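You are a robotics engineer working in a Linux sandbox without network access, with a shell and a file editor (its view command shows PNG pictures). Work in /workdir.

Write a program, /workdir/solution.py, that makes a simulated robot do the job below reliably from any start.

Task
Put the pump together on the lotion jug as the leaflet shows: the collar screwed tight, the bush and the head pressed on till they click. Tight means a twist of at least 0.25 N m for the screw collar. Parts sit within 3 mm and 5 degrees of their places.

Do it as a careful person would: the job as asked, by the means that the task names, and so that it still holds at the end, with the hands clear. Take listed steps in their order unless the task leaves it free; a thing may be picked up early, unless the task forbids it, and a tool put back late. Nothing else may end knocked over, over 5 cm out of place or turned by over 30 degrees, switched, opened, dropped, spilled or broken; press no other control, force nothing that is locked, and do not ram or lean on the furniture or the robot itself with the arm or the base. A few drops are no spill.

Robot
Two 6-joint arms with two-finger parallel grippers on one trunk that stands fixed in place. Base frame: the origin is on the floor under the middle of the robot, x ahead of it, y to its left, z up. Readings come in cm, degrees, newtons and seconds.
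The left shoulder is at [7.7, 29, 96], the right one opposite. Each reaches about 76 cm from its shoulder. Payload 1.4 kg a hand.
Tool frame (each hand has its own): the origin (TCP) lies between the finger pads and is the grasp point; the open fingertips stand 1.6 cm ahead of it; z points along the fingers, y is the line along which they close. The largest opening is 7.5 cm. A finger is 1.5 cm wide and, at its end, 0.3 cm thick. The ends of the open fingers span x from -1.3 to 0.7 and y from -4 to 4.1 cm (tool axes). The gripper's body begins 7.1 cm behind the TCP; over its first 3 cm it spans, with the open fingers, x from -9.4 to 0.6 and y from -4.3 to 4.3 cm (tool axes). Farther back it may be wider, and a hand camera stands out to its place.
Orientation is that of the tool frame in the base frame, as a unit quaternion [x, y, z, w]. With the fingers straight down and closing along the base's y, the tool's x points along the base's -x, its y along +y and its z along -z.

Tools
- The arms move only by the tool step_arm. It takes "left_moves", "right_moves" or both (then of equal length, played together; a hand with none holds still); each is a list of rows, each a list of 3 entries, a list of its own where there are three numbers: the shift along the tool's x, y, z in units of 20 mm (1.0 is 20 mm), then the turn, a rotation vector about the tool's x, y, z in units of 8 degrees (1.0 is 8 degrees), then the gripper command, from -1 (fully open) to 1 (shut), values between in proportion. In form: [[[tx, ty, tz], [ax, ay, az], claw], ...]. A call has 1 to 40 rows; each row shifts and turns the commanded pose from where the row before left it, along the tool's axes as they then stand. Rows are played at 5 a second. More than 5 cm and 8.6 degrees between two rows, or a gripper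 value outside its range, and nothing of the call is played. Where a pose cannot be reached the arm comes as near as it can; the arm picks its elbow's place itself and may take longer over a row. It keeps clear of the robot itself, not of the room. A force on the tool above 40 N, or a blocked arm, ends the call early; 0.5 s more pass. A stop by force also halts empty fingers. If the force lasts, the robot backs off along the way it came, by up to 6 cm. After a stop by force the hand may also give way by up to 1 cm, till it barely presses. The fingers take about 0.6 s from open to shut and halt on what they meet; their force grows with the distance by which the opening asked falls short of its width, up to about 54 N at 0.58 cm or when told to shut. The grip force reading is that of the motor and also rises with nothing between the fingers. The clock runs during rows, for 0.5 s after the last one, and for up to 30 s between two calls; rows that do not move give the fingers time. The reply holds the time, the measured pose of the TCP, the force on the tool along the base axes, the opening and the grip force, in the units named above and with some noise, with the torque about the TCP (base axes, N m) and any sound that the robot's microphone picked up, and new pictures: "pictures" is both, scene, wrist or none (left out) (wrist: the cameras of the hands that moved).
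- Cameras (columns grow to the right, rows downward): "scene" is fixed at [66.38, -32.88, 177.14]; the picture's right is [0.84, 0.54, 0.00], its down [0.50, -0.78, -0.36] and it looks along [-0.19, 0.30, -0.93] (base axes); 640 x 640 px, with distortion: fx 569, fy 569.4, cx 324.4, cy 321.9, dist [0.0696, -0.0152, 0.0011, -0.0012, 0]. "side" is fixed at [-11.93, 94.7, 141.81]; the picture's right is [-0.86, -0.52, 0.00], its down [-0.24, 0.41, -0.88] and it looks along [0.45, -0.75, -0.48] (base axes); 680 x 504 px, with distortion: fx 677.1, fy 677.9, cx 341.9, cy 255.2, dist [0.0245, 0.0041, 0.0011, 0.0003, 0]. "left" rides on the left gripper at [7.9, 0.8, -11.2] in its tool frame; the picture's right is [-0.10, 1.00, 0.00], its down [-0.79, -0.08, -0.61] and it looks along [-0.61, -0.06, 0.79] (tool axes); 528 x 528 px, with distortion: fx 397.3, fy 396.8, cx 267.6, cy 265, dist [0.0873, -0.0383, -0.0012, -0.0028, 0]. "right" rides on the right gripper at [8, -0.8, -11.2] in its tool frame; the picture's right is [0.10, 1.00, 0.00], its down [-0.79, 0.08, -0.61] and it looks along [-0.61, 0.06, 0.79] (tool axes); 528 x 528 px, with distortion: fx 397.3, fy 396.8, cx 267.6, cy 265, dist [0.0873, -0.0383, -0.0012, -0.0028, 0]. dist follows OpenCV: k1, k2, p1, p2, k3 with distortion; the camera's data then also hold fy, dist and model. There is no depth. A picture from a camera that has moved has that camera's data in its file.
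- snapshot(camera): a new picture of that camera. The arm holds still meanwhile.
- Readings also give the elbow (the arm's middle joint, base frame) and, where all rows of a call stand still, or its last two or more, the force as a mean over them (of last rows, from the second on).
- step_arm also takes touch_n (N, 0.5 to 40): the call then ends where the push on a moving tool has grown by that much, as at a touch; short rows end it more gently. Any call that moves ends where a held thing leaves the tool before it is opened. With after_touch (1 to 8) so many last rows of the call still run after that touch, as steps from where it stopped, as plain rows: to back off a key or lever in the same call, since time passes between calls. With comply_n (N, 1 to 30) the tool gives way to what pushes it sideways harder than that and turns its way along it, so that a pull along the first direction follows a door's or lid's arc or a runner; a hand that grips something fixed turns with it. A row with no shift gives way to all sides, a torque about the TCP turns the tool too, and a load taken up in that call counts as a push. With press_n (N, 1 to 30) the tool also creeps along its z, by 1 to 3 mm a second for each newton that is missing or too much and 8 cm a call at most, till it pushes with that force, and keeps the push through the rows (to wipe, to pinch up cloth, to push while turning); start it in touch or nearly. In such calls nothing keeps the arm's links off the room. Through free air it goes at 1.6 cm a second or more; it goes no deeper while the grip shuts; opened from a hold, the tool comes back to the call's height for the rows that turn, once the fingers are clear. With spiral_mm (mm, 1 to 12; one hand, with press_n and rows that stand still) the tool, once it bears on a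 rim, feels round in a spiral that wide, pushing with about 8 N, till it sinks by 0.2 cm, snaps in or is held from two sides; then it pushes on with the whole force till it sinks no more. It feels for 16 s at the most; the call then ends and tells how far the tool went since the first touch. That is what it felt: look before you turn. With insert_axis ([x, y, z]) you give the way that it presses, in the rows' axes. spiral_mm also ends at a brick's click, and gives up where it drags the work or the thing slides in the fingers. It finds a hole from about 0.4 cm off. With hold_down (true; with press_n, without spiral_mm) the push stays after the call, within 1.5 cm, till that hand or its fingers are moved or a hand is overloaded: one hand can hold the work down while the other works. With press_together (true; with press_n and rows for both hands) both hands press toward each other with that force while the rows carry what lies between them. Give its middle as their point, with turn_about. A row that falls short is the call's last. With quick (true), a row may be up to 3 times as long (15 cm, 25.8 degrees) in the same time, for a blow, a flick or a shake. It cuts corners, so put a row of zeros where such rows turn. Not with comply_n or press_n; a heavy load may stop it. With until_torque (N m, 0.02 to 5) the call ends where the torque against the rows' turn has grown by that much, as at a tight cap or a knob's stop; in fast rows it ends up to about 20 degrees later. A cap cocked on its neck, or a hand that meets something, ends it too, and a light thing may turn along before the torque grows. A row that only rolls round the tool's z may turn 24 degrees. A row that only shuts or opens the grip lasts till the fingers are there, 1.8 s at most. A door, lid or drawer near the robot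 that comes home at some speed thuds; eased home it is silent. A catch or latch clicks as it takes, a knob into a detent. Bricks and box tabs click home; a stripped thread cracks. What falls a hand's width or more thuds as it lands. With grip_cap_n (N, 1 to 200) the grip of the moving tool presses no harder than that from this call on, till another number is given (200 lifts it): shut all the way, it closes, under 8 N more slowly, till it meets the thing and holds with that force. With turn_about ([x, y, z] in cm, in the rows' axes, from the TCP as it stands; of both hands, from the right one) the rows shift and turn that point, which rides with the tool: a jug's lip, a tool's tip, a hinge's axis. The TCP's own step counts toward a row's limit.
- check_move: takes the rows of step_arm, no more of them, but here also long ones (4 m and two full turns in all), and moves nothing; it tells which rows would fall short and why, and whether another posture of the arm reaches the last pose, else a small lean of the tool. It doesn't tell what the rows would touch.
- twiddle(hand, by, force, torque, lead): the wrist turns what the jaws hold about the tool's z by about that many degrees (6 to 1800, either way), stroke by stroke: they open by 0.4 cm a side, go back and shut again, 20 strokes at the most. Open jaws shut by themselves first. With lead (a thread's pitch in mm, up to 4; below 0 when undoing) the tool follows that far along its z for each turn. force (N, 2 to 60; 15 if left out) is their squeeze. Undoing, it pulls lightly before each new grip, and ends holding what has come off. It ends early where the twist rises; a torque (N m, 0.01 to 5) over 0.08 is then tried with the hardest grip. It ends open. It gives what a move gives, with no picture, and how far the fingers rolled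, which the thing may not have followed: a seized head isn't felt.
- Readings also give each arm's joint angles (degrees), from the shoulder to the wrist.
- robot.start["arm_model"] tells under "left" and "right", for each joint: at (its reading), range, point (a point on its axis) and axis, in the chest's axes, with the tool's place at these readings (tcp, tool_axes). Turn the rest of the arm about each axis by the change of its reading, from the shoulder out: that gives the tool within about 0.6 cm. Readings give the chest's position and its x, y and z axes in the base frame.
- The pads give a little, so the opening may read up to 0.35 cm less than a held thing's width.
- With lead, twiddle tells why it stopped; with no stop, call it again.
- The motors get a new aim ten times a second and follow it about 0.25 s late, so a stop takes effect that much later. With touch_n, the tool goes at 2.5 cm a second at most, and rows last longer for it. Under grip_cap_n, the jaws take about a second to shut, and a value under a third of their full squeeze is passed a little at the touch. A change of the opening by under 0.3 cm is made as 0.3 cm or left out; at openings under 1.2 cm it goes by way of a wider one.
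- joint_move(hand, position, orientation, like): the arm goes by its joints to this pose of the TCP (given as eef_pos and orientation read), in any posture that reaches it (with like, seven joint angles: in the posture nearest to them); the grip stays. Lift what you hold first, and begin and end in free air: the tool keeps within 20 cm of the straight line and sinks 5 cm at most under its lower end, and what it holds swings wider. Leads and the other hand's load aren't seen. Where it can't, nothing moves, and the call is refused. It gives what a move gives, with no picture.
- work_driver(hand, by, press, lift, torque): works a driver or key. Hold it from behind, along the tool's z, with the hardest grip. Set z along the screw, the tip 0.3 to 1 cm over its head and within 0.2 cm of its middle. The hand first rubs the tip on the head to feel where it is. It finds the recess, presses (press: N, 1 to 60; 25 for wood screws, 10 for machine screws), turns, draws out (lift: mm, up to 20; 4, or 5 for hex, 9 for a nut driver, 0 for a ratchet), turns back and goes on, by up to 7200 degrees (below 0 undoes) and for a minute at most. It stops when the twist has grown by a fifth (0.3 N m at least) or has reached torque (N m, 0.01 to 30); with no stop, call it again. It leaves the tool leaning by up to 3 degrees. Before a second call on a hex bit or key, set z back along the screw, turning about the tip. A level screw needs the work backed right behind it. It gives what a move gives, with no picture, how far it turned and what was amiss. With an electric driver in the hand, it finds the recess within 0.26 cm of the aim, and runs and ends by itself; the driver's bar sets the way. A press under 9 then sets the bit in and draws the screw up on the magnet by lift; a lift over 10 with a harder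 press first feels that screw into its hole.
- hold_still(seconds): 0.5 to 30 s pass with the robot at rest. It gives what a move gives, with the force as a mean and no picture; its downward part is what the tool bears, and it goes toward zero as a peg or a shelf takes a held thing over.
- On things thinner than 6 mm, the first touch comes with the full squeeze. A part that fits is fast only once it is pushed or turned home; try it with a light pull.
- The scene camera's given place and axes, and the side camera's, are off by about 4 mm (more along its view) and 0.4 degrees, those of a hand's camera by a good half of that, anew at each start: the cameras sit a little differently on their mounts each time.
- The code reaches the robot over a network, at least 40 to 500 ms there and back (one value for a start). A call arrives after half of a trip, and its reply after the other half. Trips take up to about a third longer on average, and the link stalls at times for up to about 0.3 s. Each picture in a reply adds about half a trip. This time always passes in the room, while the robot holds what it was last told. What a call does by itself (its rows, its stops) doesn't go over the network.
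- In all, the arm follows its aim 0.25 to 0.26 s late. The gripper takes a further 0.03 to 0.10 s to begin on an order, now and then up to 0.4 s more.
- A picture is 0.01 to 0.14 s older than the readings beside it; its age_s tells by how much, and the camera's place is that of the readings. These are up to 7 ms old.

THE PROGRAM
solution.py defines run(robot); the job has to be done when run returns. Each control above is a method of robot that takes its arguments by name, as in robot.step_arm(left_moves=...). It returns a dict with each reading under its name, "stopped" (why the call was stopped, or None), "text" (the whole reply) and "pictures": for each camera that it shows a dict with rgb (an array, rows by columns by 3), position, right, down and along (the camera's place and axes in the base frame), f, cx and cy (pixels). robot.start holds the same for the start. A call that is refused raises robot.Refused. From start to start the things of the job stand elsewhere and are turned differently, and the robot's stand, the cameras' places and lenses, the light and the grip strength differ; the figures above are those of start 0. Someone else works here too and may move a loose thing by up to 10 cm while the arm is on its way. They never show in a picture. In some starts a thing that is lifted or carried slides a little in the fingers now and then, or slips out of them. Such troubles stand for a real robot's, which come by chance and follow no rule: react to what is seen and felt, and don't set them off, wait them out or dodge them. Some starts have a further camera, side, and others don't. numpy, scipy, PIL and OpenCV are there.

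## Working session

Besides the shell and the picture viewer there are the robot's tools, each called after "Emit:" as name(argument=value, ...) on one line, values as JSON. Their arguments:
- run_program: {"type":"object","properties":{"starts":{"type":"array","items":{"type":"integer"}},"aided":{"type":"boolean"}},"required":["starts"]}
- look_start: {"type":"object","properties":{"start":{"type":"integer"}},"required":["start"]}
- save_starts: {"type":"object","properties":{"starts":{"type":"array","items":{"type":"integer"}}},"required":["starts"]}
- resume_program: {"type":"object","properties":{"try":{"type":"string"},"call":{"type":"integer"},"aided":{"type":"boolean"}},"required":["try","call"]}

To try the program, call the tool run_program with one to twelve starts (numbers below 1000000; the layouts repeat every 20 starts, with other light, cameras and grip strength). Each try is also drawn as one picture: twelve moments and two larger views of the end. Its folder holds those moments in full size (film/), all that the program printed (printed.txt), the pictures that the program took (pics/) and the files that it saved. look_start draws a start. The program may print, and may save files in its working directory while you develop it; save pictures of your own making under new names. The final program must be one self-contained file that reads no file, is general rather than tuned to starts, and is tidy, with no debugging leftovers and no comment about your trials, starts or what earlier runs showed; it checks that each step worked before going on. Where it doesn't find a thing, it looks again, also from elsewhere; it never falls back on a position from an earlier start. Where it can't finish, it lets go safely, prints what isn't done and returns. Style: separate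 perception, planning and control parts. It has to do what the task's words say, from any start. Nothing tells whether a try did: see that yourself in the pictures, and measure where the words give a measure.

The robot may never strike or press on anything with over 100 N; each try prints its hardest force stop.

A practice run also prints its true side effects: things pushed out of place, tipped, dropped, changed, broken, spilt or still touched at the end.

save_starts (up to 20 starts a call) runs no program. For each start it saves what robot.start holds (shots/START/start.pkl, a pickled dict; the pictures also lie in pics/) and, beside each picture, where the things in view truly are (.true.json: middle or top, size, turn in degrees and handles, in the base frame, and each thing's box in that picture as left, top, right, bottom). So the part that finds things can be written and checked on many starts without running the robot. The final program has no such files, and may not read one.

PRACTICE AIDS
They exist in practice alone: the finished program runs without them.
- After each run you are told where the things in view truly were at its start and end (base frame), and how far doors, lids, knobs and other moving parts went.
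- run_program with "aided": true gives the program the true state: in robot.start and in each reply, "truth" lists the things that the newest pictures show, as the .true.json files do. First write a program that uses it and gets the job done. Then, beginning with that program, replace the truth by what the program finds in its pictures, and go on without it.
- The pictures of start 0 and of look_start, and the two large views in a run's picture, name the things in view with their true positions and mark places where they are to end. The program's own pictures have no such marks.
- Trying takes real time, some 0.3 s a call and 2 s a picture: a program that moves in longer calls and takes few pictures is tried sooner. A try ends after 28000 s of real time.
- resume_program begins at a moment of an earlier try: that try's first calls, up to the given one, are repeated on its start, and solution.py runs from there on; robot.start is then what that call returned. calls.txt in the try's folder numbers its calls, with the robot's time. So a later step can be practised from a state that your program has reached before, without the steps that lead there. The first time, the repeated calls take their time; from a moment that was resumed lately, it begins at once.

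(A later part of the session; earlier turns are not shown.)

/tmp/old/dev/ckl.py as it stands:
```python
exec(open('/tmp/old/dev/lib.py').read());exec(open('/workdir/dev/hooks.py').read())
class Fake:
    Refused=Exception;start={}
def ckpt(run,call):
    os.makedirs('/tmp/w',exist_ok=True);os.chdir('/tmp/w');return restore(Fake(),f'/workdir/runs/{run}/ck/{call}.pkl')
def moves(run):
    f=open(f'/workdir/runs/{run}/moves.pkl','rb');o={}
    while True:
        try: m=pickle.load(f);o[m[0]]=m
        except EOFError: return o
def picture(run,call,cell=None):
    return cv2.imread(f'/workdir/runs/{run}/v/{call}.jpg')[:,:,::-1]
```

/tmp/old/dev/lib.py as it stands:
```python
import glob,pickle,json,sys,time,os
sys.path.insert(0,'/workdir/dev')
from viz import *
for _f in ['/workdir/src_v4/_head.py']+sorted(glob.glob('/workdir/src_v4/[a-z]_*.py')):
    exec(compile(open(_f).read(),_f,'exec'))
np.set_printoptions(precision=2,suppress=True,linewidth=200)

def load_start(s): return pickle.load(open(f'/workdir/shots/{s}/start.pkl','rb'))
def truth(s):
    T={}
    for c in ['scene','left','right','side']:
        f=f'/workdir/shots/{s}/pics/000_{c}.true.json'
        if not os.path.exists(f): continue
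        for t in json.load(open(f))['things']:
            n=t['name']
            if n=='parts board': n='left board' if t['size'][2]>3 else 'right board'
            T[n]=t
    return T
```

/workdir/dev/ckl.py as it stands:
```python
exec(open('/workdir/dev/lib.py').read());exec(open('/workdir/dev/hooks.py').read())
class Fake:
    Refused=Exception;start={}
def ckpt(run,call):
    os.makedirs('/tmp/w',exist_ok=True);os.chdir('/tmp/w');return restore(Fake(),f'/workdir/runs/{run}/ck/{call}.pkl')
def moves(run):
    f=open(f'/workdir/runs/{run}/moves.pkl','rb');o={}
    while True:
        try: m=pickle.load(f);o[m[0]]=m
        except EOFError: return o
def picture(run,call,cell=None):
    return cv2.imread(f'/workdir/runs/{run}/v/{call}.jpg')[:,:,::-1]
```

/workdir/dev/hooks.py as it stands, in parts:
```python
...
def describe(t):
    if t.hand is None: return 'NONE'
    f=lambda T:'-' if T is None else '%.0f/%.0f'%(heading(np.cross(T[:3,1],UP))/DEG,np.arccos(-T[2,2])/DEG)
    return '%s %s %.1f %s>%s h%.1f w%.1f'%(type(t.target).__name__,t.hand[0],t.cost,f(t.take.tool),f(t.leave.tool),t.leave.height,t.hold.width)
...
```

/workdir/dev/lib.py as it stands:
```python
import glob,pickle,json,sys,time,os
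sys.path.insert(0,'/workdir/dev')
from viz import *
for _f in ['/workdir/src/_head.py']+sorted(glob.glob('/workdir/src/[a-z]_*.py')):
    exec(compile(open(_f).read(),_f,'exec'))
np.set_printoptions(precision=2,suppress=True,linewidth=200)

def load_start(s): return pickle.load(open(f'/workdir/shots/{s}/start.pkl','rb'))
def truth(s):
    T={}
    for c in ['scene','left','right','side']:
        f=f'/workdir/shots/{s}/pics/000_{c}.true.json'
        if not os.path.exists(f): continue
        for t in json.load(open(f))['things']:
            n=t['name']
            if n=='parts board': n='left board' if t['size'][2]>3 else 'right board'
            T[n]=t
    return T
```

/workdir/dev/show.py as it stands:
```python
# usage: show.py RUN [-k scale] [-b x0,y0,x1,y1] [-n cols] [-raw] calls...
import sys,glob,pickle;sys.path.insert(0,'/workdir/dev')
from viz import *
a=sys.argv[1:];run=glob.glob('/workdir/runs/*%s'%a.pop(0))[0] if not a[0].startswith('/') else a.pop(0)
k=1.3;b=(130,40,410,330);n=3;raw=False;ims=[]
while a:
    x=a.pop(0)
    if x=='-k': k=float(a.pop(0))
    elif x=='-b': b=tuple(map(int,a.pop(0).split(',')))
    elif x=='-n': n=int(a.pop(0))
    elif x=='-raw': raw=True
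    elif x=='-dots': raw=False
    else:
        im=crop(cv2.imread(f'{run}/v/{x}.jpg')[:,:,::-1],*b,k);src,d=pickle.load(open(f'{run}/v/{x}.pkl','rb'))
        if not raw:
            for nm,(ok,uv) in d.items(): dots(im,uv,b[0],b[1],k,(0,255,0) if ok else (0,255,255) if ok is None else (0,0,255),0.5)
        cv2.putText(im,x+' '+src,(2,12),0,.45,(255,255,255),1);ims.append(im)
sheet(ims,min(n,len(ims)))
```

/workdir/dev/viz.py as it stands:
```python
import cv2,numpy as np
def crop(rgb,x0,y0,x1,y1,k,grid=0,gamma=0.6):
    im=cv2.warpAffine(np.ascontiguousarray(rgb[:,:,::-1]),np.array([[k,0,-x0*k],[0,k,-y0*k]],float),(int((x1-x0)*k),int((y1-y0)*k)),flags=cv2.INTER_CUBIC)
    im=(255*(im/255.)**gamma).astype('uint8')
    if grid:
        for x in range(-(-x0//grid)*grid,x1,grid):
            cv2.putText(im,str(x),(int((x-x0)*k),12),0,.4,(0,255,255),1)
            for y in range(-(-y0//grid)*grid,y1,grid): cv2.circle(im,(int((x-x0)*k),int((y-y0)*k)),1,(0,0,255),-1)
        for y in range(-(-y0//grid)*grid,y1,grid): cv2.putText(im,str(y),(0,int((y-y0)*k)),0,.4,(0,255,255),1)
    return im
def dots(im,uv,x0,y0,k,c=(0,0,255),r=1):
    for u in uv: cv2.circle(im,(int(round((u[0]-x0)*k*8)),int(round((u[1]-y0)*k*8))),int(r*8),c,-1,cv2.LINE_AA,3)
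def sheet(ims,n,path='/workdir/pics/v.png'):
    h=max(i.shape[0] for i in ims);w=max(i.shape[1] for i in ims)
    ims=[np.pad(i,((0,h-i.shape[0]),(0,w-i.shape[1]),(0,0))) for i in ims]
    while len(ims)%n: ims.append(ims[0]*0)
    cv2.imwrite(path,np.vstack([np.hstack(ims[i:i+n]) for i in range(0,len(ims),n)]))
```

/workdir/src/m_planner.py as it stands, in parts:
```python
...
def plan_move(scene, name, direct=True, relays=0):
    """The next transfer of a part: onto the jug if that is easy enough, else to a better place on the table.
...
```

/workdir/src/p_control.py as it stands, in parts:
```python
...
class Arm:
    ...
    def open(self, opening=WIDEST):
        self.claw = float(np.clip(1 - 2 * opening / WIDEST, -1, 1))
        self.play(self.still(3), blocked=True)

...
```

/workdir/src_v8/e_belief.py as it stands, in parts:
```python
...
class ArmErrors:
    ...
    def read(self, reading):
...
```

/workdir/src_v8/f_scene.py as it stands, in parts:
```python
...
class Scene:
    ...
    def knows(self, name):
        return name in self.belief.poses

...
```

Emit:
run_program(starts=[356,357,358,362,364,365,366,368,371,372,374,391])

```text
start 356: the program ran to its end; ended at 1114 s after 488 calls; force stops 0; side effects: none; picture: runs/047_start356/film.png
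truly, at the start (base frame, cm): neck gasket middle [35.4, 17.3, 75.7], turned -94.0 degrees; pump barrel middle [53.9, 15.9, 76.4], turned 122.0 degrees; steel ball middle [48.4, 33.9, 75.5], turned 108.0 degrees; pump spring middle [35.8, 31.6, 77.0], turned -80.0 degrees; pump piston middle [61.4, 34.0, 75.1], turned 85.0 degrees; blue ball middle [32.4, -38.4, 75.4], turned -112.0 degrees; lock clip middle [35.9, -27.5, 75.8], turned -15.0 degrees; guide bush middle [45.2, -20.7, 75.7], turned 122.0 degrees; screw collar middle [29.4, -31.3, 75.9], turned -173.0 degrees; pump head middle [58.3, -33.7, 75.4], turned -177.0 degrees; lotion jug middle [42.5, -3.0, 80.9], turned -90.0 degrees; jug holder middle [42.5, -3.0, 75.5], turned -90.0 degrees; parts board middle [42.5, -32.0, 75.0], turned -90.0 degrees; parts board middle [42.8, 23.8, 76.1], turned -94.0 degrees
truly, at the end (base frame, cm): neck gasket middle [42.5, -3.0, 86.7], turned -148.0 degrees; pump barrel middle [42.4, -3.0, 82.1], turned 94.0 degrees; steel ball middle [42.4, -3.0, 81.2], turned -67.0 degrees; pump spring middle [42.4, -2.9, 83.4], turned -116.0 degrees; pump piston middle [42.5, -2.9, 89.1], turned 100.0 degrees; blue ball middle [42.5, -2.9, 91.8], turned -65.0 degrees; lock clip middle [43.2, -3.0, 90.2], turned -94.0 degrees; guide bush middle [42.4, -3.0, 88.3], turned 145.0 degrees; screw collar middle [42.5, -3.0, 86.3], turned -92.0 degrees; pump head middle [40.6, -2.8, 92.6], turned -93.0 degrees; parts board middle [42.5, -32.0, 75.0], turned -90.0 degrees; parts board middle [43.5, 27.5, 76.1], turned -94.0 degrees

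start 357: the program ran to its end; ended at 1015 s after 447 calls; force stops 0; side effects: none; picture: runs/047_start357/film.png
truly, at the start (base frame, cm): neck gasket middle [33.1, 25.3, 75.7], turned -100.0 degrees; pump barrel middle [40.0, 33.8, 76.5], turned -18.0 degrees; steel ball middle [53.0, 17.4, 74.7], turned -32.0 degrees; pump spring middle [30.5, 34.4, 77.0], turned -170.0 degrees; pump piston middle [30.1, 39.7, 78.3], turned 9.0 degrees; blue ball middle [32.6, -35.0, 75.4], turned -111.0 degrees; lock clip middle [33.4, -30.9, 75.8], turned 114.0 degrees; guide bush middle [35.0, -12.0, 75.5], turned 31.0 degrees; screw collar middle [49.5, -19.8, 75.9], turned 18.0 degrees; pump head middle [53.7, -31.2, 76.2], turned -109.0 degrees; lotion jug middle [42.5, 2.0, 80.9], turned -90.0 degrees; parts board middle [41.2, 31.0, 76.1], turned -100.0 degrees; jug holder middle [42.5, 2.0, 75.5], turned -90.0 degrees; parts board middle [41.7, -25.9, 75.0], turned -84.0 degrees
truly, at the end (base frame, cm): neck gasket middle [42.5, 2.1, 86.7], turned 144.0 degrees; pump barrel middle [42.6, 2.1, 82.1], turned -26.0 degrees; pump spring middle [42.6, 2.0, 83.4], turned 79.0 degrees; pump piston middle [42.6, 2.1, 89.1], turned -106.0 degrees; blue ball middle [42.6, 2.1, 91.8], turned -55.0 degrees; lock clip middle [43.3, 2.1, 90.2], turned -93.0 degrees; guide bush middle [42.6, 2.1, 88.3], turned 54.0 degrees; screw collar middle [42.5, 2.0, 86.3], turned -141.0 degrees; pump head middle [40.8, 2.2, 92.6], turned -93.0 degrees; parts board middle [41.2, 31.0, 76.1], turned -100.0 degrees; parts board middle [41.7, -25.9, 75.0], turned -84.0 degrees

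start 358: the program ran to its end; ended at 1252 s after 502 calls; force stops 0; side effects: none; picture: runs/047_start358/film.png
truly, at the start (base frame, cm): neck gasket middle [45.4, 5.2, 75.7], turned -93.0 degrees; pump barrel middle [50.9, 29.3, 75.8], turned -53.0 degrees; steel ball middle [62.4, 20.5, 75.5], turned 137.0 degrees; pump spring middle [54.1, 12.7, 77.0], turned 165.0 degrees; pump piston middle [42.4, 19.1, 78.3], turned -91.0 degrees; blue ball middle [52.1, -39.2, 75.4], turned -5.0 degrees; lock clip middle [64.4, -49.0, 75.6], turned 111.0 degrees; guide bush middle [41.8, -31.3, 75.7], turned 89.0 degrees; screw collar middle [49.6, -30.8, 75.9], turned 12.0 degrees; pump head middle [46.5, -42.3, 76.2], turned 153.0 degrees; parts board middle [50.2, -40.8, 75.0], turned -85.0 degrees
truly, at the end (base frame, cm): neck gasket middle [52.5, -12.9, 86.7], turned -165.0 degrees; pump barrel middle [52.5, -13.0, 82.1], turned 158.0 degrees; steel ball middle [52.5, -13.0, 81.2], turned 94.0 degrees; pump spring middle [52.5, -13.0, 83.4], turned 139.0 degrees; pump piston middle [52.6, -13.0, 89.1], turned -122.0 degrees; blue ball middle [52.5, -13.0, 91.8], turned 4.0 degrees; lock clip middle [53.3, -13.1, 90.2], turned -96.0 degrees; guide bush middle [52.5, -13.0, 88.3], turned 117.0 degrees; screw collar middle [52.5, -13.0, 86.3], turned -159.0 degrees; pump head middle [50.7, -12.9, 92.6], turned -93.0 degrees; parts board middle [50.3, -40.8, 75.0], turned -85.0 degrees
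steel ball: the steel ball is not in the fingers as it was
clip: the clip does not lie as it seemed to
clip: the clip does not lie as it seemed to
clip: the clip does not lie as it seemed to

start 362: the program ran to its end; ended at 1211 s after 489 calls; force stops 0; side effects: none; picture: runs/047_start362/film.png
truly, at the start (base frame, cm): neck gasket middle [28.4, 20.2, 75.7], turned -94.0 degrees; pump barrel middle [49.9, 37.2, 76.4], turned 31.0 degrees; steel ball middle [31.0, 30.6, 75.5], turned -147.0 degrees; pump spring middle [48.3, 28.8, 77.0], turned 16.0 degrees; pump piston middle [37.7, 27.1, 78.3], turned -4.0 degrees; blue ball middle [32.9, -26.8, 75.4], turned 0.0 degrees; lock clip middle [35.5, -32.3, 75.8], turned 159.0 degrees; guide bush middle [36.9, -11.2, 75.6], turned 178.0 degrees; screw collar middle [29.3, -18.8, 75.9], turned 73.0 degrees; pump head middle [44.2, -31.2, 76.2], turned 54.0 degrees; lotion jug middle [37.5, 2.0, 80.9], turned -90.0 degrees; jug holder middle [37.5, 2.0, 75.5], turned -90.0 degrees; parts board middle [35.9, 26.6, 76.1], turned -94.0 degrees; parts board middle [37.4, -26.0, 75.0], turned -97.0 degrees
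truly, at the end (base frame, cm): neck gasket middle [37.5, 2.1, 86.7], turned -50.0 degrees; pump barrel middle [37.6, 2.0, 82.1], turned -5.0 degrees; steel ball middle [37.6, 2.0, 81.2], turned -159.0 degrees; pump spring middle [37.6, 1.9, 83.4], turned -27.0 degrees; pump piston middle [37.6, 2.0, 89.1], turned -53.0 degrees; blue ball middle [37.6, 2.0, 91.8], turned 31.0 degrees; lock clip middle [38.3, 2.0, 90.2], turned -95.0 degrees; guide bush middle [37.6, 2.0, 88.3], turned 174.0 degrees; screw collar middle [37.5, 2.0, 86.3], turned -48.0 degrees; pump head middle [35.8, 2.1, 92.6], turned -92.0 degrees; parts board middle [35.9, 26.6, 76.1], turned -94.0 degrees; parts board middle [37.4, -26.0, 75.0], turned -97.0 degrees

start 364: the program ran to its end; ended at 1112 s after 469 calls; force stops 0; side effects: none; picture: runs/047_start364/film.png
truly, at the start (base frame, cm): neck gasket middle [39.4, 22.2, 75.7], turned -101.0 degrees; pump barrel middle [60.7, 30.1, 76.4], turned -57.0 degrees; steel ball middle [34.6, 25.7, 75.5], turned 74.0 degrees; pump spring middle [40.6, 27.6, 77.0], turned -95.0 degrees; pump piston middle [46.0, 25.6, 78.3], turned 149.0 degrees; blue ball middle [39.8, -36.9, 75.4], turned -20.0 degrees; lock clip middle [48.3, -31.2, 75.8], turned -72.0 degrees; guide bush middle [54.6, -18.5, 75.7], turned 126.0 degrees; screw collar middle [61.5, -17.9, 75.6], turned 179.0 degrees; pump head middle [58.1, -34.6, 76.2], turned 42.0 degrees; parts board middle [48.7, -31.1, 75.0], turned -87.0 degrees; parts board middle [47.5, 27.8, 76.1], turned -101.0 degrees
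truly, at the end (base frame, cm): neck gasket middle [47.6, 2.0, 86.7], turned -33.0 degrees; pump barrel middle [47.6, 2.0, 82.1], turned -26.0 degrees; steel ball middle [47.6, 2.0, 81.2], turned 33.0 degrees; pump spring middle [47.5, 2.0, 83.4], turned -114.0 degrees; pump piston middle [47.6, 2.0, 89.1], turned 124.0 degrees; blue ball middle [47.5, 2.0, 91.8], turned 33.0 degrees; lock clip middle [48.3, 2.0, 90.2], turned -92.0 degrees; guide bush middle [47.6, 2.0, 88.3], turned 148.0 degrees; screw collar middle [47.5, 2.0, 86.3], turned 9.0 degrees; pump head middle [45.7, 2.1, 92.6], turned -93.0 degrees; parts board middle [48.7, -31.1, 75.0], turned -87.0 degrees; parts board middle [47.5, 27.8, 76.1], turned -101.0 degrees

start 365: the program ran to its end; ended at 1146 s after 501 calls; force stops 0; side effects: none; picture: runs/047_start365/film.png
truly, at the start (base frame, cm): neck gasket middle [34.0, 29.9, 75.7], turned -96.0 degrees; pump barrel middle [57.2, 43.8, 75.8], turned 76.0 degrees; steel ball middle [37.2, 40.6, 75.5], turned 71.0 degrees; pump spring middle [50.5, 19.8, 75.2], turned 173.0 degrees; pump piston middle [39.6, 33.7, 78.3], turned -108.0 degrees; blue ball middle [37.9, -17.2, 75.4], turned -177.0 degrees; lock clip middle [45.3, -21.7, 75.8], turned 95.0 degrees; guide bush middle [28.6, -20.5, 75.5], turned 81.0 degrees; screw collar middle [55.5, -34.2, 75.7], turned 176.0 degrees; pump head middle [55.6, -22.5, 75.4], turned -87.0 degrees; lotion jug middle [42.5, 7.0, 80.9], turned -90.0 degrees; parts board middle [41.7, 36.1, 76.1], turned -96.0 degrees; jug holder middle [42.5, 7.0, 75.5], turned -90.0 degrees; parts board middle [43.0, -22.2, 75.0], turned -92.0 degrees
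truly, at the end (base frame, cm): neck gasket middle [42.5, 7.1, 86.7], turned 130.0 degrees; pump barrel middle [42.5, 7.0, 82.1], turned 23.0 degrees; steel ball middle [42.5, 7.0, 81.2], turned 149.0 degrees; pump spring middle [42.5, 7.0, 83.4], turned 6.0 degrees; pump piston middle [42.6, 7.1, 89.1], turned -154.0 degrees; blue ball middle [42.6, 7.1, 91.8], turned -143.0 degrees; lock clip middle [43.3, 7.0, 90.2], turned -94.0 degrees; guide bush middle [42.5, 7.0, 88.3], turned -20.0 degrees; screw collar middle [42.5, 7.0, 86.3], turned 41.0 degrees; pump head middle [40.7, 7.2, 92.6], turned -93.0 degrees; parts board middle [41.8, 36.1, 76.1], turned -96.0 degrees; parts board middle [43.0, -22.2, 75.0], turned -92.0 degrees
steel ball: the steel ball is not where it was
spring: the spring does not lie as it seemed to

start 366: the program ran to its end; ended at 1071 s after 487 calls; force stops 0; side effects: none; picture: runs/047_start366/film.png
truly, at the start (base frame, cm): neck gasket middle [36.0, 24.0, 75.7], turned -97.0 degrees; pump barrel middle [44.1, 28.6, 76.5], turned 105.0 degrees; steel ball middle [54.5, 27.8, 75.5], turned 71.0 degrees; pump spring middle [36.0, 29.4, 77.0], turned -79.0 degrees; pump piston middle [52.3, 18.9, 78.3], turned -106.0 degrees; blue ball middle [37.2, -40.5, 75.4], turned -159.0 degrees; lock clip middle [46.2, -31.6, 75.8], turned 147.0 degrees; guide bush middle [40.6, -20.0, 75.3], turned 119.0 degrees; screw collar middle [50.0, -19.8, 75.8], turned -69.0 degrees; pump head middle [54.7, -28.1, 76.2], turned -88.0 degrees; parts board middle [48.3, -33.3, 75.0], turned -86.0 degrees; parts board middle [43.8, 30.1, 76.1], turned -97.0 degrees
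truly, at the end (base frame, cm): neck gasket middle [42.4, -3.0, 86.7], turned -42.0 degrees; pump barrel middle [42.5, -2.9, 82.1], turned -14.0 degrees; steel ball middle [42.5, -2.9, 81.2], turned -59.0 degrees; pump spring middle [42.5, -2.9, 83.4], turned -119.0 degrees; pump piston middle [42.5, -2.9, 89.1], turned -143.0 degrees; blue ball middle [42.5, -2.9, 91.8], turned -104.0 degrees; lock clip middle [43.2, -3.0, 90.2], turned -92.0 degrees; guide bush middle [42.5, -2.9, 88.3], turned 73.0 degrees; screw collar middle [42.5, -3.0, 86.3], turned 110.0 degrees; pump head middle [40.6, -2.8, 92.6], turned -93.0 degrees; parts board middle [43.8, 30.1, 76.1], turned -97.0 degrees; parts board middle [48.3, -33.3, 75.0], turned -86.0 degrees
bush: the bush does not lie as it seemed to
collar: the collar does not lie as it seemed to

start 368: the program did not end by itself; ended at 270 s after 114 calls; force stops 0; side effects: none; picture: runs/047_start368/film.png
truly, at the start (base frame, cm): neck gasket middle [44.9, 20.8, 75.7], turned -86.0 degrees; pump barrel middle [76.9, 30.3, 75.7], turned 159.0 degrees; steel ball middle [62.5, 22.9, 75.5], turned -8.0 degrees; pump spring middle [49.6, 28.0, 77.0], turned -166.0 degrees; pump piston middle [40.5, 35.2, 78.3], turned 40.0 degrees; blue ball middle [41.4, -39.3, 75.4], turned -84.0 degrees; lock clip middle [50.3, -30.3, 75.8], turned -150.0 degrees; guide bush middle [40.0, -34.5, 75.7], turned -76.0 degrees; screw collar middle [40.6, -26.2, 75.8], turned -41.0 degrees; pump head middle [68.5, -35.4, 75.3], turned 114.0 degrees; lotion jug middle [52.5, -3.0, 80.9], turned -90.0 degrees; jug holder middle [52.5, -3.0, 75.5], turned -90.0 degrees; parts board middle [51.5, 28.2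, 76.1], turned -86.0 degrees
truly, at the end (base frame, cm): neck gasket middle [52.4, -3.0, 86.8], turned -41.0 degrees; pump barrel middle [52.4, -3.0, 82.2], turned 82.0 degrees; steel ball middle [62.5, 22.9, 75.5], turned -8.0 degrees; pump spring middle [49.6, 28.0, 77.0], turned -166.0 degrees; pump piston middle [40.5, 35.2, 78.3], turned 40.0 degrees; blue ball middle [41.4, -39.3, 75.4], turned -84.0 degrees; lock clip middle [50.3, -30.3, 75.8], turned -150.0 degrees; guide bush middle [40.0, -34.5, 75.7], turned -76.0 degrees; screw collar middle [40.6, -26.2, 75.8], turned -41.0 degrees; pump head middle [68.5, -35.4, 75.3], turned 114.0 degrees; lotion jug middle [52.5, -3.0, 80.9], turned -90.0 degrees; jug holder middle [52.5, -3.0, 75.5], turned -90.0 degrees; parts board middle [51.5, 28.2, 76.1], turned -86.0 degrees; parts board middle [52.2, -35.6, 75.0], turned -104.0 degrees; leaflet middle [89.9, -11.9, 87.3], turned -84.0 degrees

start 371: the program ran to its end; ended at 1239 s after 521 calls; force stops 0; side effects: none; picture: runs/047_start371/film.png
truly, at the start (base frame, cm): neck gasket middle [47.3, 19.1, 75.7], turned -85.0 degrees; pump barrel middle [64.9, 14.9, 76.4], turned -143.0 degrees; steel ball middle [53.7, 12.7, 74.7], turned 162.0 degrees; pump spring middle [37.5, 32.3, 75.2], turned -74.0 degrees; pump piston middle [43.7, 32.2, 78.3], turned 109.0 degrees; blue ball middle [62.8, -39.5, 75.4], turned 171.0 degrees; lock clip middle [66.5, -34.4, 75.3], turned -7.0 degrees; guide bush middle [41.8, -17.9, 75.3], turned -86.0 degrees; screw collar middle [38.5, -39.6, 75.7], turned -4.0 degrees; pump head middle [53.1, -37.2, 76.2], turned 19.0 degrees; parts board middle [52.5, -32.0, 75.0],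 turned -90.0 degrees; parts board middle [53.7, 26.6, 76.1], turned -85.0 degrees
truly, at the end (base frame, cm): neck gasket middle [52.5, -3.0, 86.7], turned -32.0 degrees; pump barrel middle [52.5, -3.0, 82.1], turned 38.0 degrees; steel ball middle [52.5, -3.0, 81.2], turned -166.0 degrees; pump spring middle [52.5, -3.1, 83.4], turned 4.0 degrees; pump piston middle [52.5, -3.0, 89.1], turned 91.0 degrees; blue ball middle [52.5, -3.0, 91.8], turned -145.0 degrees; lock clip middle [53.2, -3.0, 90.2], turned -92.0 degrees; guide bush middle [52.5, -3.0, 88.3], turned 77.0 degrees; screw collar middle [52.5, -3.0, 86.3], turned 155.0 degrees; pump head middle [50.6, -2.9, 92.6], turned -93.0 degrees; parts board middle [52.5, -32.0, 75.0], turned -90.0 degrees; parts board middle [53.7, 26.6, 76.1], turned -85.0 degrees
bush: the bush does not lie as it seemed to
clip: the clip does not lie as it seemed to
clip: the clip does not lie as it seemed to

start 372: the program ran to its end; ended at 1242 s after 538 calls; force stops 0; side effects: none; picture: runs/047_start372/film.png
truly, at the start (base frame, cm): neck gasket middle [41.2, 11.5, 75.7], turned -96.0 degrees; pump barrel middle [48.2, 20.6, 76.5], turned 64.0 degrees; steel ball middle [50.0, 14.4, 75.5], turned -95.0 degrees; pump spring middle [62.6, 2.4, 75.2], turned -108.0 degrees; pump piston middle [61.4, 28.0, 78.3], turned 124.0 degrees; blue ball middle [35.8, -43.7, 75.4], turned -63.0 degrees; lock clip middle [52.1, -33.4, 75.8], turned 80.0 degrees; guide bush middle [36.0, -26.5, 75.7], turned -35.0 degrees; screw collar middle [47.6, -24.6, 75.9], turned -170.0 degrees; pump head middle [45.3, -42.2, 76.2], turned 156.0 degrees; lotion jug middle [47.5, -8.0, 80.9], turned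 -90.0 degrees; jug holder middle [47.5, -8.0, 75.5], turned -90.0 degrees; parts board middle [45.8, -36.5, 75.0], turned -93.0 degrees; parts board middle [48.9, 17.8, 76.1], turned -96.0 degrees
truly, at the end (base frame, cm): neck gasket middle [47.5, -7.9, 86.7], turned -156.0 degrees; pump barrel middle [47.5, -8.0, 82.1], turned -26.0 degrees; steel ball middle [47.5, -8.0, 81.2], turned -78.0 degrees; pump spring middle [47.5, -7.9, 83.4], turned 65.0 degrees; pump piston middle [47.5, -8.0, 89.1], turned 81.0 degrees; blue ball middle [47.6, -7.9, 91.8], turned -6.0 degrees; lock clip middle [48.2, -8.0, 90.2], turned -93.0 degrees; guide bush middle [47.5, -8.0, 88.3], turned -20.0 degrees; screw collar middle [47.5, -8.0, 86.3], turned 19.0 degrees; pump head middle [45.7, -7.9, 92.6], turned -92.0 degrees; parts board middle [45.8, -36.5, 75.0], turned -93.0 degrees; parts board middle [48.9, 17.8, 76.1], turned -96.0 degrees
spring: the spring cannot be made out
spring: the spring cannot be made out
spring: the spring cannot be made out
spring: the spring cannot be made out
spring: the spring does not lie as it seemed to

start 374: the program ran to its end; ended at 1256 s after 487 calls; force stops 0; side effects: none; picture: runs/047_start374/film.png
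truly, at the start (base frame, cm): neck gasket middle [37.3, 23.1, 75.7], turned -89.0 degrees; pump barrel middle [54.9, 31.6, 76.4], turned 128.0 degrees; steel ball middle [51.9, 19.0, 75.5], turned 115.0 degrees; pump spring middle [33.7, 34.5, 77.0], turned 42.0 degrees; pump piston middle [29.1, 13.0, 77.5], turned -168.0 degrees; blue ball middle [37.9, -27.5, 75.4], turned 165.0 degrees; lock clip middle [25.7, -31.2, 75.0], turned -77.0 degrees; guide bush middle [32.7, -21.3, 75.7], turned 140.0 degrees; screw collar middle [51.8, -26.3, 75.9], turned 121.0 degrees; pump head middle [51.6, -35.5, 76.2], turned 35.0 degrees; lotion jug middle [42.5, -3.0, 80.9], turned -90.0 degrees; jug holder middle [42.5, -3.0, 75.5], turned -90.0 degrees; parts board middle [44.2, 30.2, 76.1], turned -89.0 degrees; parts board middle [41.4, -30.8, 75.0], turned -99.0 degrees
truly, at the end (base frame, cm): neck gasket middle [42.5, -3.0, 86.7], turned -38.0 degrees; pump barrel middle [42.5, -2.9, 82.1], turned 174.0 degrees; steel ball middle [42.5, -2.9, 81.2], turned 64.0 degrees; pump spring middle [42.4, -2.9, 83.4], turned -59.0 degrees; pump piston middle [42.5, -2.9, 89.1], turned 158.0 degrees; blue ball middle [42.5, -2.9, 91.8], turned -123.0 degrees; lock clip middle [43.2, -3.0, 90.2], turned -93.0 degrees; guide bush middle [42.5, -2.9, 88.3], turned 166.0 degrees; screw collar middle [42.5, -3.0, 86.3], turned -53.0 degrees; pump head middle [40.7, -2.8, 92.6], turned -93.0 degrees; parts board middle [41.4, -30.8, 75.0], turned -99.0 degrees; parts board middle [44.2, 30.2, 76.1], turned -89.0 degrees

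start 391: the program ran to its end; ended at 1219 s after 533 calls; force stops 0; side effects: none; picture: runs/047_start391/film.png
truly, at the start (base frame, cm): neck gasket middle [47.3, 19.1, 75.7], turned -85.0 degrees; pump barrel middle [64.9, 14.9, 76.4], turned -143.0 degrees; steel ball middle [53.7, 12.7, 74.7], turned 162.0 degrees; pump spring middle [37.5, 32.3, 75.2], turned -74.0 degrees; pump piston middle [43.7, 32.2, 78.3], turned 109.0 degrees; blue ball middle [62.8, -39.5, 75.4], turned 171.0 degrees; lock clip middle [66.5, -34.4, 75.3], turned -7.0 degrees; guide bush middle [41.8, -17.9, 75.3], turned -86.0 degrees; screw collar middle [38.5, -39.6, 75.7], turned -4.0 degrees; pump head middle [53.1, -37.2, 76.2], turned 19.0 degrees; lotion jug middle [52.5, -3.0, 80.9], turned -90.0 degrees; jug holder middle [52.5, -3.0, 75.5], turned -90.0 degrees; parts board middle [52.5, -32.0, 75.0], turned -90.0 degrees; parts board middle [53.7, 26.6, 76.1], turned -85.0 degrees
truly, at the end (base frame, cm): neck gasket middle [52.5, -2.9, 86.7], turned -33.0 degrees; pump barrel middle [52.5, -3.0, 82.1], turned -4.0 degrees; steel ball middle [52.5, -3.0, 81.2], turned -172.0 degrees; pump spring middle [52.6, -2.9, 83.4], turned 63.0 degrees; pump piston middle [52.6, -2.9, 89.1], turned 97.0 degrees; blue ball middle [52.6, -2.9, 91.8], turned -147.0 degrees; lock clip middle [53.3, -3.0, 90.2], turned -93.0 degrees; guide bush middle [52.5, -3.0, 88.3], turned -140.0 degrees; screw collar middle [52.5, -2.9, 86.3], turned 157.0 degrees; pump head middle [50.7, -2.9, 92.6], turned -92.0 degrees; parts board middle [52.5, -32.0, 75.0], turned -90.0 degrees; parts board middle [53.7, 26.6, 76.1], turned -85.0 degrees
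bush: the bush does not lie as it seemed to
bush: the bush does not lie as it seemed to
clip: the clip does not lie as it seemed to
```

```bash
cd /workdir; tail -12 runs/047_start368/log.txt | cut -c1-250; cat runs/047_start368/printed.txt | tail; tail -4 runs/047_start368/calls.txt; tail -2 runs/047_start368/replies.txt | cut -c1-600; ls runs/047_start368
```

```text
[101] miss [-0.1   0.01  0.  ] turn 0.48 height 0.08
[102] down 0 [-0.1   0.02  0.  ] 5.70 probe 4.90 lean 0.24
[104]   look left leaflet 0.94/1/95, jug 0.63/4/75, gasket 0.67/3/234, barrel 0.66/0/251
[105]   look right holder 0.97/0/66, left board 0.79/1/320, leaflet 0.80/1/124, jug 0.59/0/320, jug 0.59/0/320, gasket 0.80/19/244, barrel 0.73/1/320
[107] down 1 [ 0.09 -0.28  0.  ] 5.17 probe 4.90 lean 0.27
[109]   look left leaflet 0.99/0/68, jug! 0.28/2/320, jug! 0.33/3/320, gasket 0.73/5/175, barrel 0.71/0/138
[110] down at 3.98 for 4.00
[113]   look left leaflet 0.92/0/89, jug? 0.41/3/320, jug? 0.46/11/320, gasket 0.69/2/215
[114]   look right holder 0.93/0/67, left board 0.77/0/320, leaflet 0.79/0/123, jug 0.58/1/320, jug 0.59/0/320, gasket! 0.33/2/266
[114]   on jug barrel True ['0.78/171 0.80/166 0.06/213 0.83/165 0.16/217 0.06/218 0.03/227 0.07/225 0.07/226', '0.89/273 0.90/274 0.20/288 0.90/276 0.26/279 0.20/286 0.12/296 0.11/301 0.12/305']
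[114] rests barrel height -0.00 miss [-0.01 -0.06  0.  ] turn 0.19
[114] CHECKPOINT barrel 114 real 288 cpu 45
111 265.2 s step_arm
112 268.9 s step_arm
113 269.3 s snapshot
114 270.0 s snapshot
[111] step_arm {'left_moves': 3, 'pictures': 'none'} time: 265.2 | left_eef_pos: [51.07, -2.79, 89.43] | left_orientation: [0.247, 0.706, -0.214, 0.628] | left_force: [-2.2, 1.0, 1.9] | left_mean force: [-1.27, 1.09, 1.75] | left_ft_torque: [0.03, 0.04, -0.04] | left_grip_width: 4.19 | left_grasp_force: 0.6 | left_joint angles: [35.2, 36.6, 0.0, 121.6, -61.3, 87.1, -0.8] | left_elbow: [20.5, 19.81, 117.2] | right_eef_pos: [42.27, -11.68, 94.64] | right_orientation: [-0.292, 0.862, 0.159, 0.384] | right_force: [0.3, -0.8, 0.4] | right_mean force: [-0.45, -0.08, 0.27] | right_ft_torque: [-0.05, 
[112] step_arm {'left_moves': 14, 'pictures': 'none'} time: 268.9 | left_eef_pos: [47.27, 0.56, 90.13] | left_orientation: [0.244, 0.709, -0.211, 0.627] | left_force: [1.3, -1.6, -1.8] | left_mean force: [1.72, -1.5, -2.03] | left_ft_torque: [0.04, 0.06, 0.03] | left_grip_width: 4.18 | left_grasp_force: 0.1 | left_joint angles: [34.5, 28.5, 0.0, 134.8, -66.1, 86.8, -0.8] | left_elbow: [18.0, 21.72, 119.18] | right_eef_pos: [42.26, -11.65, 94.64] | right_orientation: [-0.292, 0.862, 0.159, 0.384] | right_force: [-0.3, -0.8, -0.7] | right_mean force: [0.07, -0.33, 0.59] | right_ft_torque: [-0.06
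calls.txt
ck
film
film.png
log.txt
moves.pkl
pics
printed.txt
replies.txt
solution.py
v
```

```bash
cd /workdir && cat > /tmp/t4.py <<'E'
exec(open('/workdir/dev/ckl.py').read())
run=sys.argv[1]
for c in sorted(int(os.path.basename(p)[:-4]) for p in glob.glob(f'/workdir/runs/{run}/ck/*.pkl')):
    st=pickle.load(open(f'/workdir/runs/{run}/ck/{c}.pkl','rb'));print(c,st['tag'],st['poses']['left board'][:2,3],st['poses']['right board'][:2,3])
E
python /tmp/t4.py 047_start356; grep -vE "look |CHECKPOINT|found" runs/047_start356/log.txt | head -60 | cut -c1-160
```

```text
22 before take gasket [42.59 23.29] [ 42.05 -32.59]
34 before put_on gasket [42.58 23.3 ] [ 42.05 -32.57]
46 before take barrel [42.58 23.3 ] [ 42.05 -32.55]
57 before set_down barrel [42.59 23.29] [ 42.05 -32.55]
65 before take barrel [42.59 23.28] [ 42.06 -32.56]
76 before put_on barrel [42.58 23.27] [ 42.06 -32.56]
95 before take steel ball [42.59 23.27] [ 42.05 -32.57]
107 before put_on steel ball [42.6  23.28] [ 42.05 -32.57]
119 before take spring [42.61 23.27] [ 42.04 -32.57]
130 before put_on spring [42.61 23.28] [ 42.04 -32.57]
149 before take piston [42.61 23.28] [ 42.03 -32.58]
161 before set_down piston [42.61 23.28] [ 42.03 -32.58]
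170 before take piston [43.4  26.95] [ 42.  -32.6]
181 before put_on piston [43.37 27.03] [ 42.   -32.61]
204 before take bush [43.37 27.01] [ 42.   -32.61]
215 before put_on bush [43.36 26.98] [ 41.99 -32.66]
235 before press_home bush [43.36 26.96] [ 41.99 -32.64]
258 before take collar [43.36 26.95] [ 41.98 -32.64]
270 before put_on collar [43.35 26.95] [ 41.98 -32.64]
288 before screw_tight collar [43.33 26.73] [ 41.99 -32.64]
393 before take blue ball [43.35 26.73] [ 41.99 -32.66]
406 before put_on blue ball [43.35 26.73] [ 42.   -32.66]
418 before take clip [43.37 26.75] [ 42.   -32.65]
430 before put_on clip [43.38 26.77] [ 42.01 -32.64]
445 before take head [43.37 26.82] [ 42.01 -32.63]
456 before put_on head [43.37 26.82] [ 42.02 -32.64]
484 head [43.36 26.82] [ 42.02 -32.64]
[22] KNOWN ['gasket', 'barrel', 'steel ball', 'spring', 'piston', 'bush', 'collar', 'blue ball', 'clip', 'head']
[22] gasket OnJug r 1.5 90/20>40/20 h0.7 w0.6
[31] grasp error [-0.14  0.07  0.22  0.07 -0.15  0.1 ]
[32] opening 0.61 0.60
[34] gasket OnJug r 0.6 ->40/20 h0.6 w0.7
[42] miss [ 0.05 -0.01  0.  ] turn 0.16 height 0.12
[46]   on jug gasket True ['0.86/204 0.87/208 0.87/209', '0.92/320 0.92/320 0.92/320']
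[46] rests gasket height 0.01 miss [ 0.11 -0.01  0.  ] turn 0.28
[46] barrel OnTable l 5.8 35/19>24/26 h0.0 w3.2
[54] grasp error [ 0.06 -0.06  0.   -0.06  0.01  0.31]
[55] opening 3.09 3.20
[57] barrel OnTable l 5.1 ->24/27 h0.0 w3.2
[65] barrel OnJug l 3.5 24/5>-79/80 h4.0 w3.2
[73] grasp error [ 0.05 -0.1   0.02  0.13 -0.23 -0.07]
[74] opening 3.09 3.20
[76] barrel OnJug l 2.8 ->-69/79 h4.6 w3.2
[84] miss [-0.14  0.09  0.  ] turn 0.72 height 0.29
[88] miss [0.04 0.03 0.  ] turn 0.42 height -0.10
[89] down 0 [ 0.15 -0.12  0.  ] 4.83 probe 4.90 lean 0.00
[91] down at 4.76 for 4.60
[95]   on jug barrel True ['0.85/172 0.85/172 0.20/224 0.87/168 0.21/232 0.26/223 0.27/217 0.33/211 0.35/213 0.35/219 0.27/225', '0.84/284 0.84/283 0.47/288 0.8
[95] rests barrel height -0.01 miss [0.   0.01 0.  ] turn 0.18
[95] steel ball OnJug l 0.4 0/0>-50/30 h7.9 w1.4
[104] grasp error [ 0.03 -0.04  0.13 -0.14 -0.15 -0.  ]
[105] opening 1.29 1.40
[107] steel ball OnJug l 0.0 ->-50/30 h7.9 w1.4
[115] miss [-0.07  0.15  0.  ] turn 0.00 height 0.04
[119] rests steel ball height 0.00 miss [0. 0. 0.] turn 0.00
[119] spring OnJug l 0.8 -8/20>-40/20 h4.8 w2.5
[127] grasp error [ 0.04 -0.    0.1  -0.02  0.08 -0.08]
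[128] opening 2.38 2.50
[130] spring OnJug l 0.4 ->-37/21 h5.3 w2.5
[138] miss [-0.15  0.04  0.  ] turn 0.27 height 0.06
[142] miss [ 0.11 -0.02  0.  ] turn 0.39 height -0.35
[143] down 0 [0.07 0.07 0.  ] 5.88 probe 5.60 lean 0.37
[145] down at 4.78 for 5.30
[149]   on jug spring False ['0.00/0 0.25/12 0.21/182 0.15/40 0.32/105 0.25/248 0.29/273 0.28/257 0.25/276 0.17/320 0.19/320', '0.00/0 0.00/0 0.38/100 0.00/0 0.
[149] rests spring height 0.00 miss [0. 0. 0.] turn 0.00
[149] piston OnTable l 5.0 1/26>-94/26 h0.0 w1.8
[158] grasp error [ 0.18 -0.02  0.28  0.1  -0.21 -0.43]
[159] opening 1.70 1.80
[161] piston OnTable l 5.3 ->-94/26 h0.3 w1.8
[170] piston OnJug l 2.0 -94/34>-41/60 h0.2 w1.8
[178] grasp error [ 0.13 -0.27 -0.   -0.56 -0.21 -0.01]
[179] opening 1.73 1.80
[181] piston OnJug l 0.7 ->-41/59 h0.2 w1.8
[189] miss [-0.01  0.12  0.  ] turn 0.08 height 0.05
[193] miss [ 0.2  -0.07  0.  ] turn 0.89 height -0.18
[197] miss [0.03 0.02 0.  ] turn 0.10 height -0.03
[198] down 0 [0.25 0.05 0.  ] 1.02 probe 1.10 lean 0.17
[200] down at 0.30 for 0.20
[204]   on jug piston True ['0.77/157 0.77/157', '0.87/138 0.86/138']
[204] rests piston height -0.01 miss [ 0.03 -0.05  0.  ] turn 0.87
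[204] bush OnJug r 0.5 10/20>39/20 h0.7 w3.2
[212] grasp error [-0.14 -0.06 -0.02 -0.2   0.04 -0.09]
[213] opening 3.09 3.20
[215] bush OnJug r 0.1 ->39/20 h0.7 w3.2
[223] miss [0.15 0.04 0.  ] turn 0.32 height -0.22
[227] miss [ 0.09 -0.02  0.  ] turn 0.15 height -0.16
[228] down 0 [-0.07 -0.06  0.  ] 3.57 probe 3.60 lean 0.33
```

```bash
cd /workdir && ls -la runs/047_start368/ runs/047_start368/ck | head -40; cat > /tmp/t5.py <<'E'
exec(open('/workdir/dev/ckl.py').read())
import resource
s=ckpt('047_start368',114).scene;t0=time.time();print(s.knows('steel ball'));t=plan_move(s,'steel ball');print(describe(t),time.time()-t0,resource.getrusage(0).ru_maxrss/1e3,'MB')
E
OMP_NUM_THREADS=1 timeout 200 python /tmp/t5.py; free -m; grep KNOWN runs/047_start368/log.txt; dmesg 2>/dev/null | tail -5
```

```text
runs/047_start368/:
total 1232
drwxr-xr-x   6 agent agent   4096 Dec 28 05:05 .
drwxr-xr-x 160 agent agent   4096 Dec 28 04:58 ..
-rw-r--r--   1 agent agent   2249 Jan  1  1970 calls.txt
drwxr-xr-x   2 agent agent   4096 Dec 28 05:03 ck
drwxr-xr-x   2 agent agent   4096 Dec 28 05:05 film
-rw-r--r--   1 agent agent 932097 Jan  1  1970 film.png
-rw-r--r--   1 agent agent   7509 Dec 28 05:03 log.txt
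-rw-r--r--   1 agent agent  76292 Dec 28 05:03 moves.pkl
drwxr-xr-x   2 agent agent   4096 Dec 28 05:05 pics
-rw-r--r--   1 agent agent      0 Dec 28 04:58 printed.txt
-rw-r--r--   1 agent agent  59767 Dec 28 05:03 replies.txt
-rw-r--r--   1 agent agent 142972 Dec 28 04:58 solution.py
drwxr-xr-x   2 agent agent   4096 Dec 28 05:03 v

runs/047_start368/ck:
total 28400
drwxr-xr-x 2 agent agent    4096 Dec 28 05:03 .
drwxr-xr-x 6 agent agent    4096 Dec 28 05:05 ..
-rw-r--r-- 1 agent agent 4150834 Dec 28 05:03 114.pkl
-rw-r--r-- 1 agent agent 4150525 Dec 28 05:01 26.pkl
-rw-r--r-- 1 agent agent 4150528 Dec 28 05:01 38.pkl
-rw-r--r-- 1 agent agent 4150689 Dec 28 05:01 54.pkl
-rw-r--r-- 1 agent agent 4150694 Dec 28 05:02 66.pkl
-rw-r--r-- 1 agent agent 4150689 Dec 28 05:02 74.pkl
-rw-r--r-- 1 agent agent 4150692 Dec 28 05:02 85.pkl
True
OnJug r 7.9 -10/50>30/30 h8.2 w1.4 6.560588598251343 3796.052 MB
               total        used        free      shared  buff/cache   available
Mem:            3984         288        3739          13         162        3696
Swap:              0           0           0
[26] KNOWN ['gasket', 'barrel', 'steel ball', 'spring', 'piston', 'bush', 'collar', 'blue ball', 'clip', 'head']
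```

```bash
cd /workdir && sed -n '/^\[161\] piston/,/^\[181\]/p' runs/047_start356/log.txt | cut -c1-230; grep -E "^\[(16[0-9]|170)\]" runs/047_start356/replies.txt | sed -E 's/\| right_eef_pos.*//; s/left_(orientation|ft_torque|elbow|mean force)[^|]*\|//g' | cut -c1-300; python dev/show.py 047_start356 -n 3 -k 0.8 -b 0,0,528,528 161 163 165 169
```

```text
[161] piston OnTable l 5.3 ->-94/26 h0.3 w1.8
[161] CHECKPOINT before set_down piston 161 real 493 cpu 65
[163]   look left holder 0.70/8/158, left board 0.76/16/320, right board? 0.83/0/55, jug? 0.68/0/25, piston? 0.11/1/250, piston? 0.29/14/270
[165]   look left holder? 0.99/3/22, left board! 0.07/3/320, left board! 0.21/9/320, piston 0.72/4/254
[170]   look left holder? 0.54/0/41, left board 0.79/2/320, piston 0.81/0/282
[170] piston OnJug l 2.0 -94/34>-41/60 h0.2 w1.8
[170] CHECKPOINT before take piston 170 real 511 cpu 67
[173]   look left left board 0.76/3/320, piston 0.85/1/320
[175]   look left left board 0.74/1/320, piston 0.82/1/303
[177]   look left left board 0.72/2/320, piston 0.72/0/303
[178] grasp error [ 0.13 -0.27 -0.   -0.56 -0.21 -0.01]
[179] opening 1.73 1.80
[181]   look left left board 0.79/2/320, piston 0.76/1/284
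[160] step_arm {'left_moves': 9, 'pictures': 'none'} time: 350.0 | left_eef_pos: [62.2, 33.9, 78.92] |  left_force: [0.2, -0.2, -1.7] |   left_grip_width: 1.7 | left_grasp_force: 26.0 | left_joint angles: [-3.5, 62.4, 0.0, 54.4, 37.7, 91.2, -1.1] | left_elbow: [31.38, 31.6, 108.2] 
[162] step_arm {'left_moves': 29, 'pictures': 'none'} time: 359.4 | left_eef_pos: [41.58, 21.74, 80.56] |  left_force: [-0.4, -2.6, 13.6] |   left_grip_width: 1.73 | left_grasp_force: 27.4 | left_joint angles: [6.9, 30.6, 0.0, 106.8, 42.2, 62.0, -86.5] | left_elbow: [21.32, 28.19, 118.7] 
[164] step_arm {'left_moves': 15, 'pictures': 'none'} time: 364.2 | left_eef_pos: [42.49, 24.77, 77.18] |  left_force: [-1.0, -1.0, 1.6] |   left_grip_width: 1.73 | left_grasp_force: 26.8 | left_joint angles: [5.4, 35.0, 0.0, 108.0, 36.1, 69.3, -87.1] | left_elbow: [23.09, 28.38, 117.6] 
[167] step_arm {'left_moves': 15, 'pictures': 'none', 'touch_n': 10} time: 370.7 | left_eef_pos: [42.59, 23.37, 76.58] |  left_force: [-1.8, 0.7, 0.9] |   left_grip_width: 1.73 | left_grasp_force: 26.8 | left_joint angles: [12.8, 36.0, 0.0, 107.8, 33.6, 80.9, -80.2] | left_elbow: [23.11, 26.1, 117.4
[168] step_arm {'left_moves': 3, 'pictures': 'none'} time: 372.3 | left_eef_pos: [42.61, 23.38, 76.56] |  left_force: [0.5, -0.2, 0.4] |   left_grip_width: 3.33 | left_grasp_force: 0.0 | left_joint angles: [12.9, 36.0, 0.0, 108.0, 33.3, 81.0, -80.1] | left_elbow: [23.11, 26.1, 117.42] 
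[169] step_arm {'left_moves': 14, 'pictures': 'none'} time: 375.8 | left_eef_pos: [42.89, 24.69, 81.07] |  left_force: [0.8, -1.1, -2.3] |   left_grip_width: 3.33 | left_grasp_force: 0.0 | left_joint angles: [11.0, 30.1, 0.0, 105.4, 41.8, 81.4, -82.2] | left_elbow: [21.01, 27.08, 118.78] [ WARN:0@0.037] global loadsave.cpp:275 findDecoder imread_('/workdir/runs/047_start356/v/169.jpg'): can't open/read file: check file path/integrity
Traceback (most recent call last):
  File "/workdir/dev/show.py", line 14, in <module>
    im=crop(cv2.imread(f'{run}/v/{x}.jpg')[:,:,::-1],*b,k);src,d=pickle.load(open(f'{run}/v/{x}.pkl','rb'))
            ~~~~~~~~~~~~~~~~~~~~~~~~~~~~~~^^^^^^^^^^
TypeError: 'NoneType' object is not subscriptable
```

```bash
cd /workdir && python dev/show.py 047_start356 -n 2 -k 1.1 -b 0,0,528,450 161 163 165 170; grep -h "steel ball On" runs/0[34]*_start{268,308,328,348}/log.txt | grep -v -- "->"
```

```text
[104] steel ball OnJug l 1.5 -10/30>-40/40 h7.9 w1.4
[115] steel ball OnJug l 1.5 -10/30>-40/40 h7.9 w1.4
[95] steel ball OnJug l 1.5 -10/30>-40/40 h7.9 w1.4
[95] steel ball OnJug l 1.5 -10/30>-40/40 h7.9 w1.4
```

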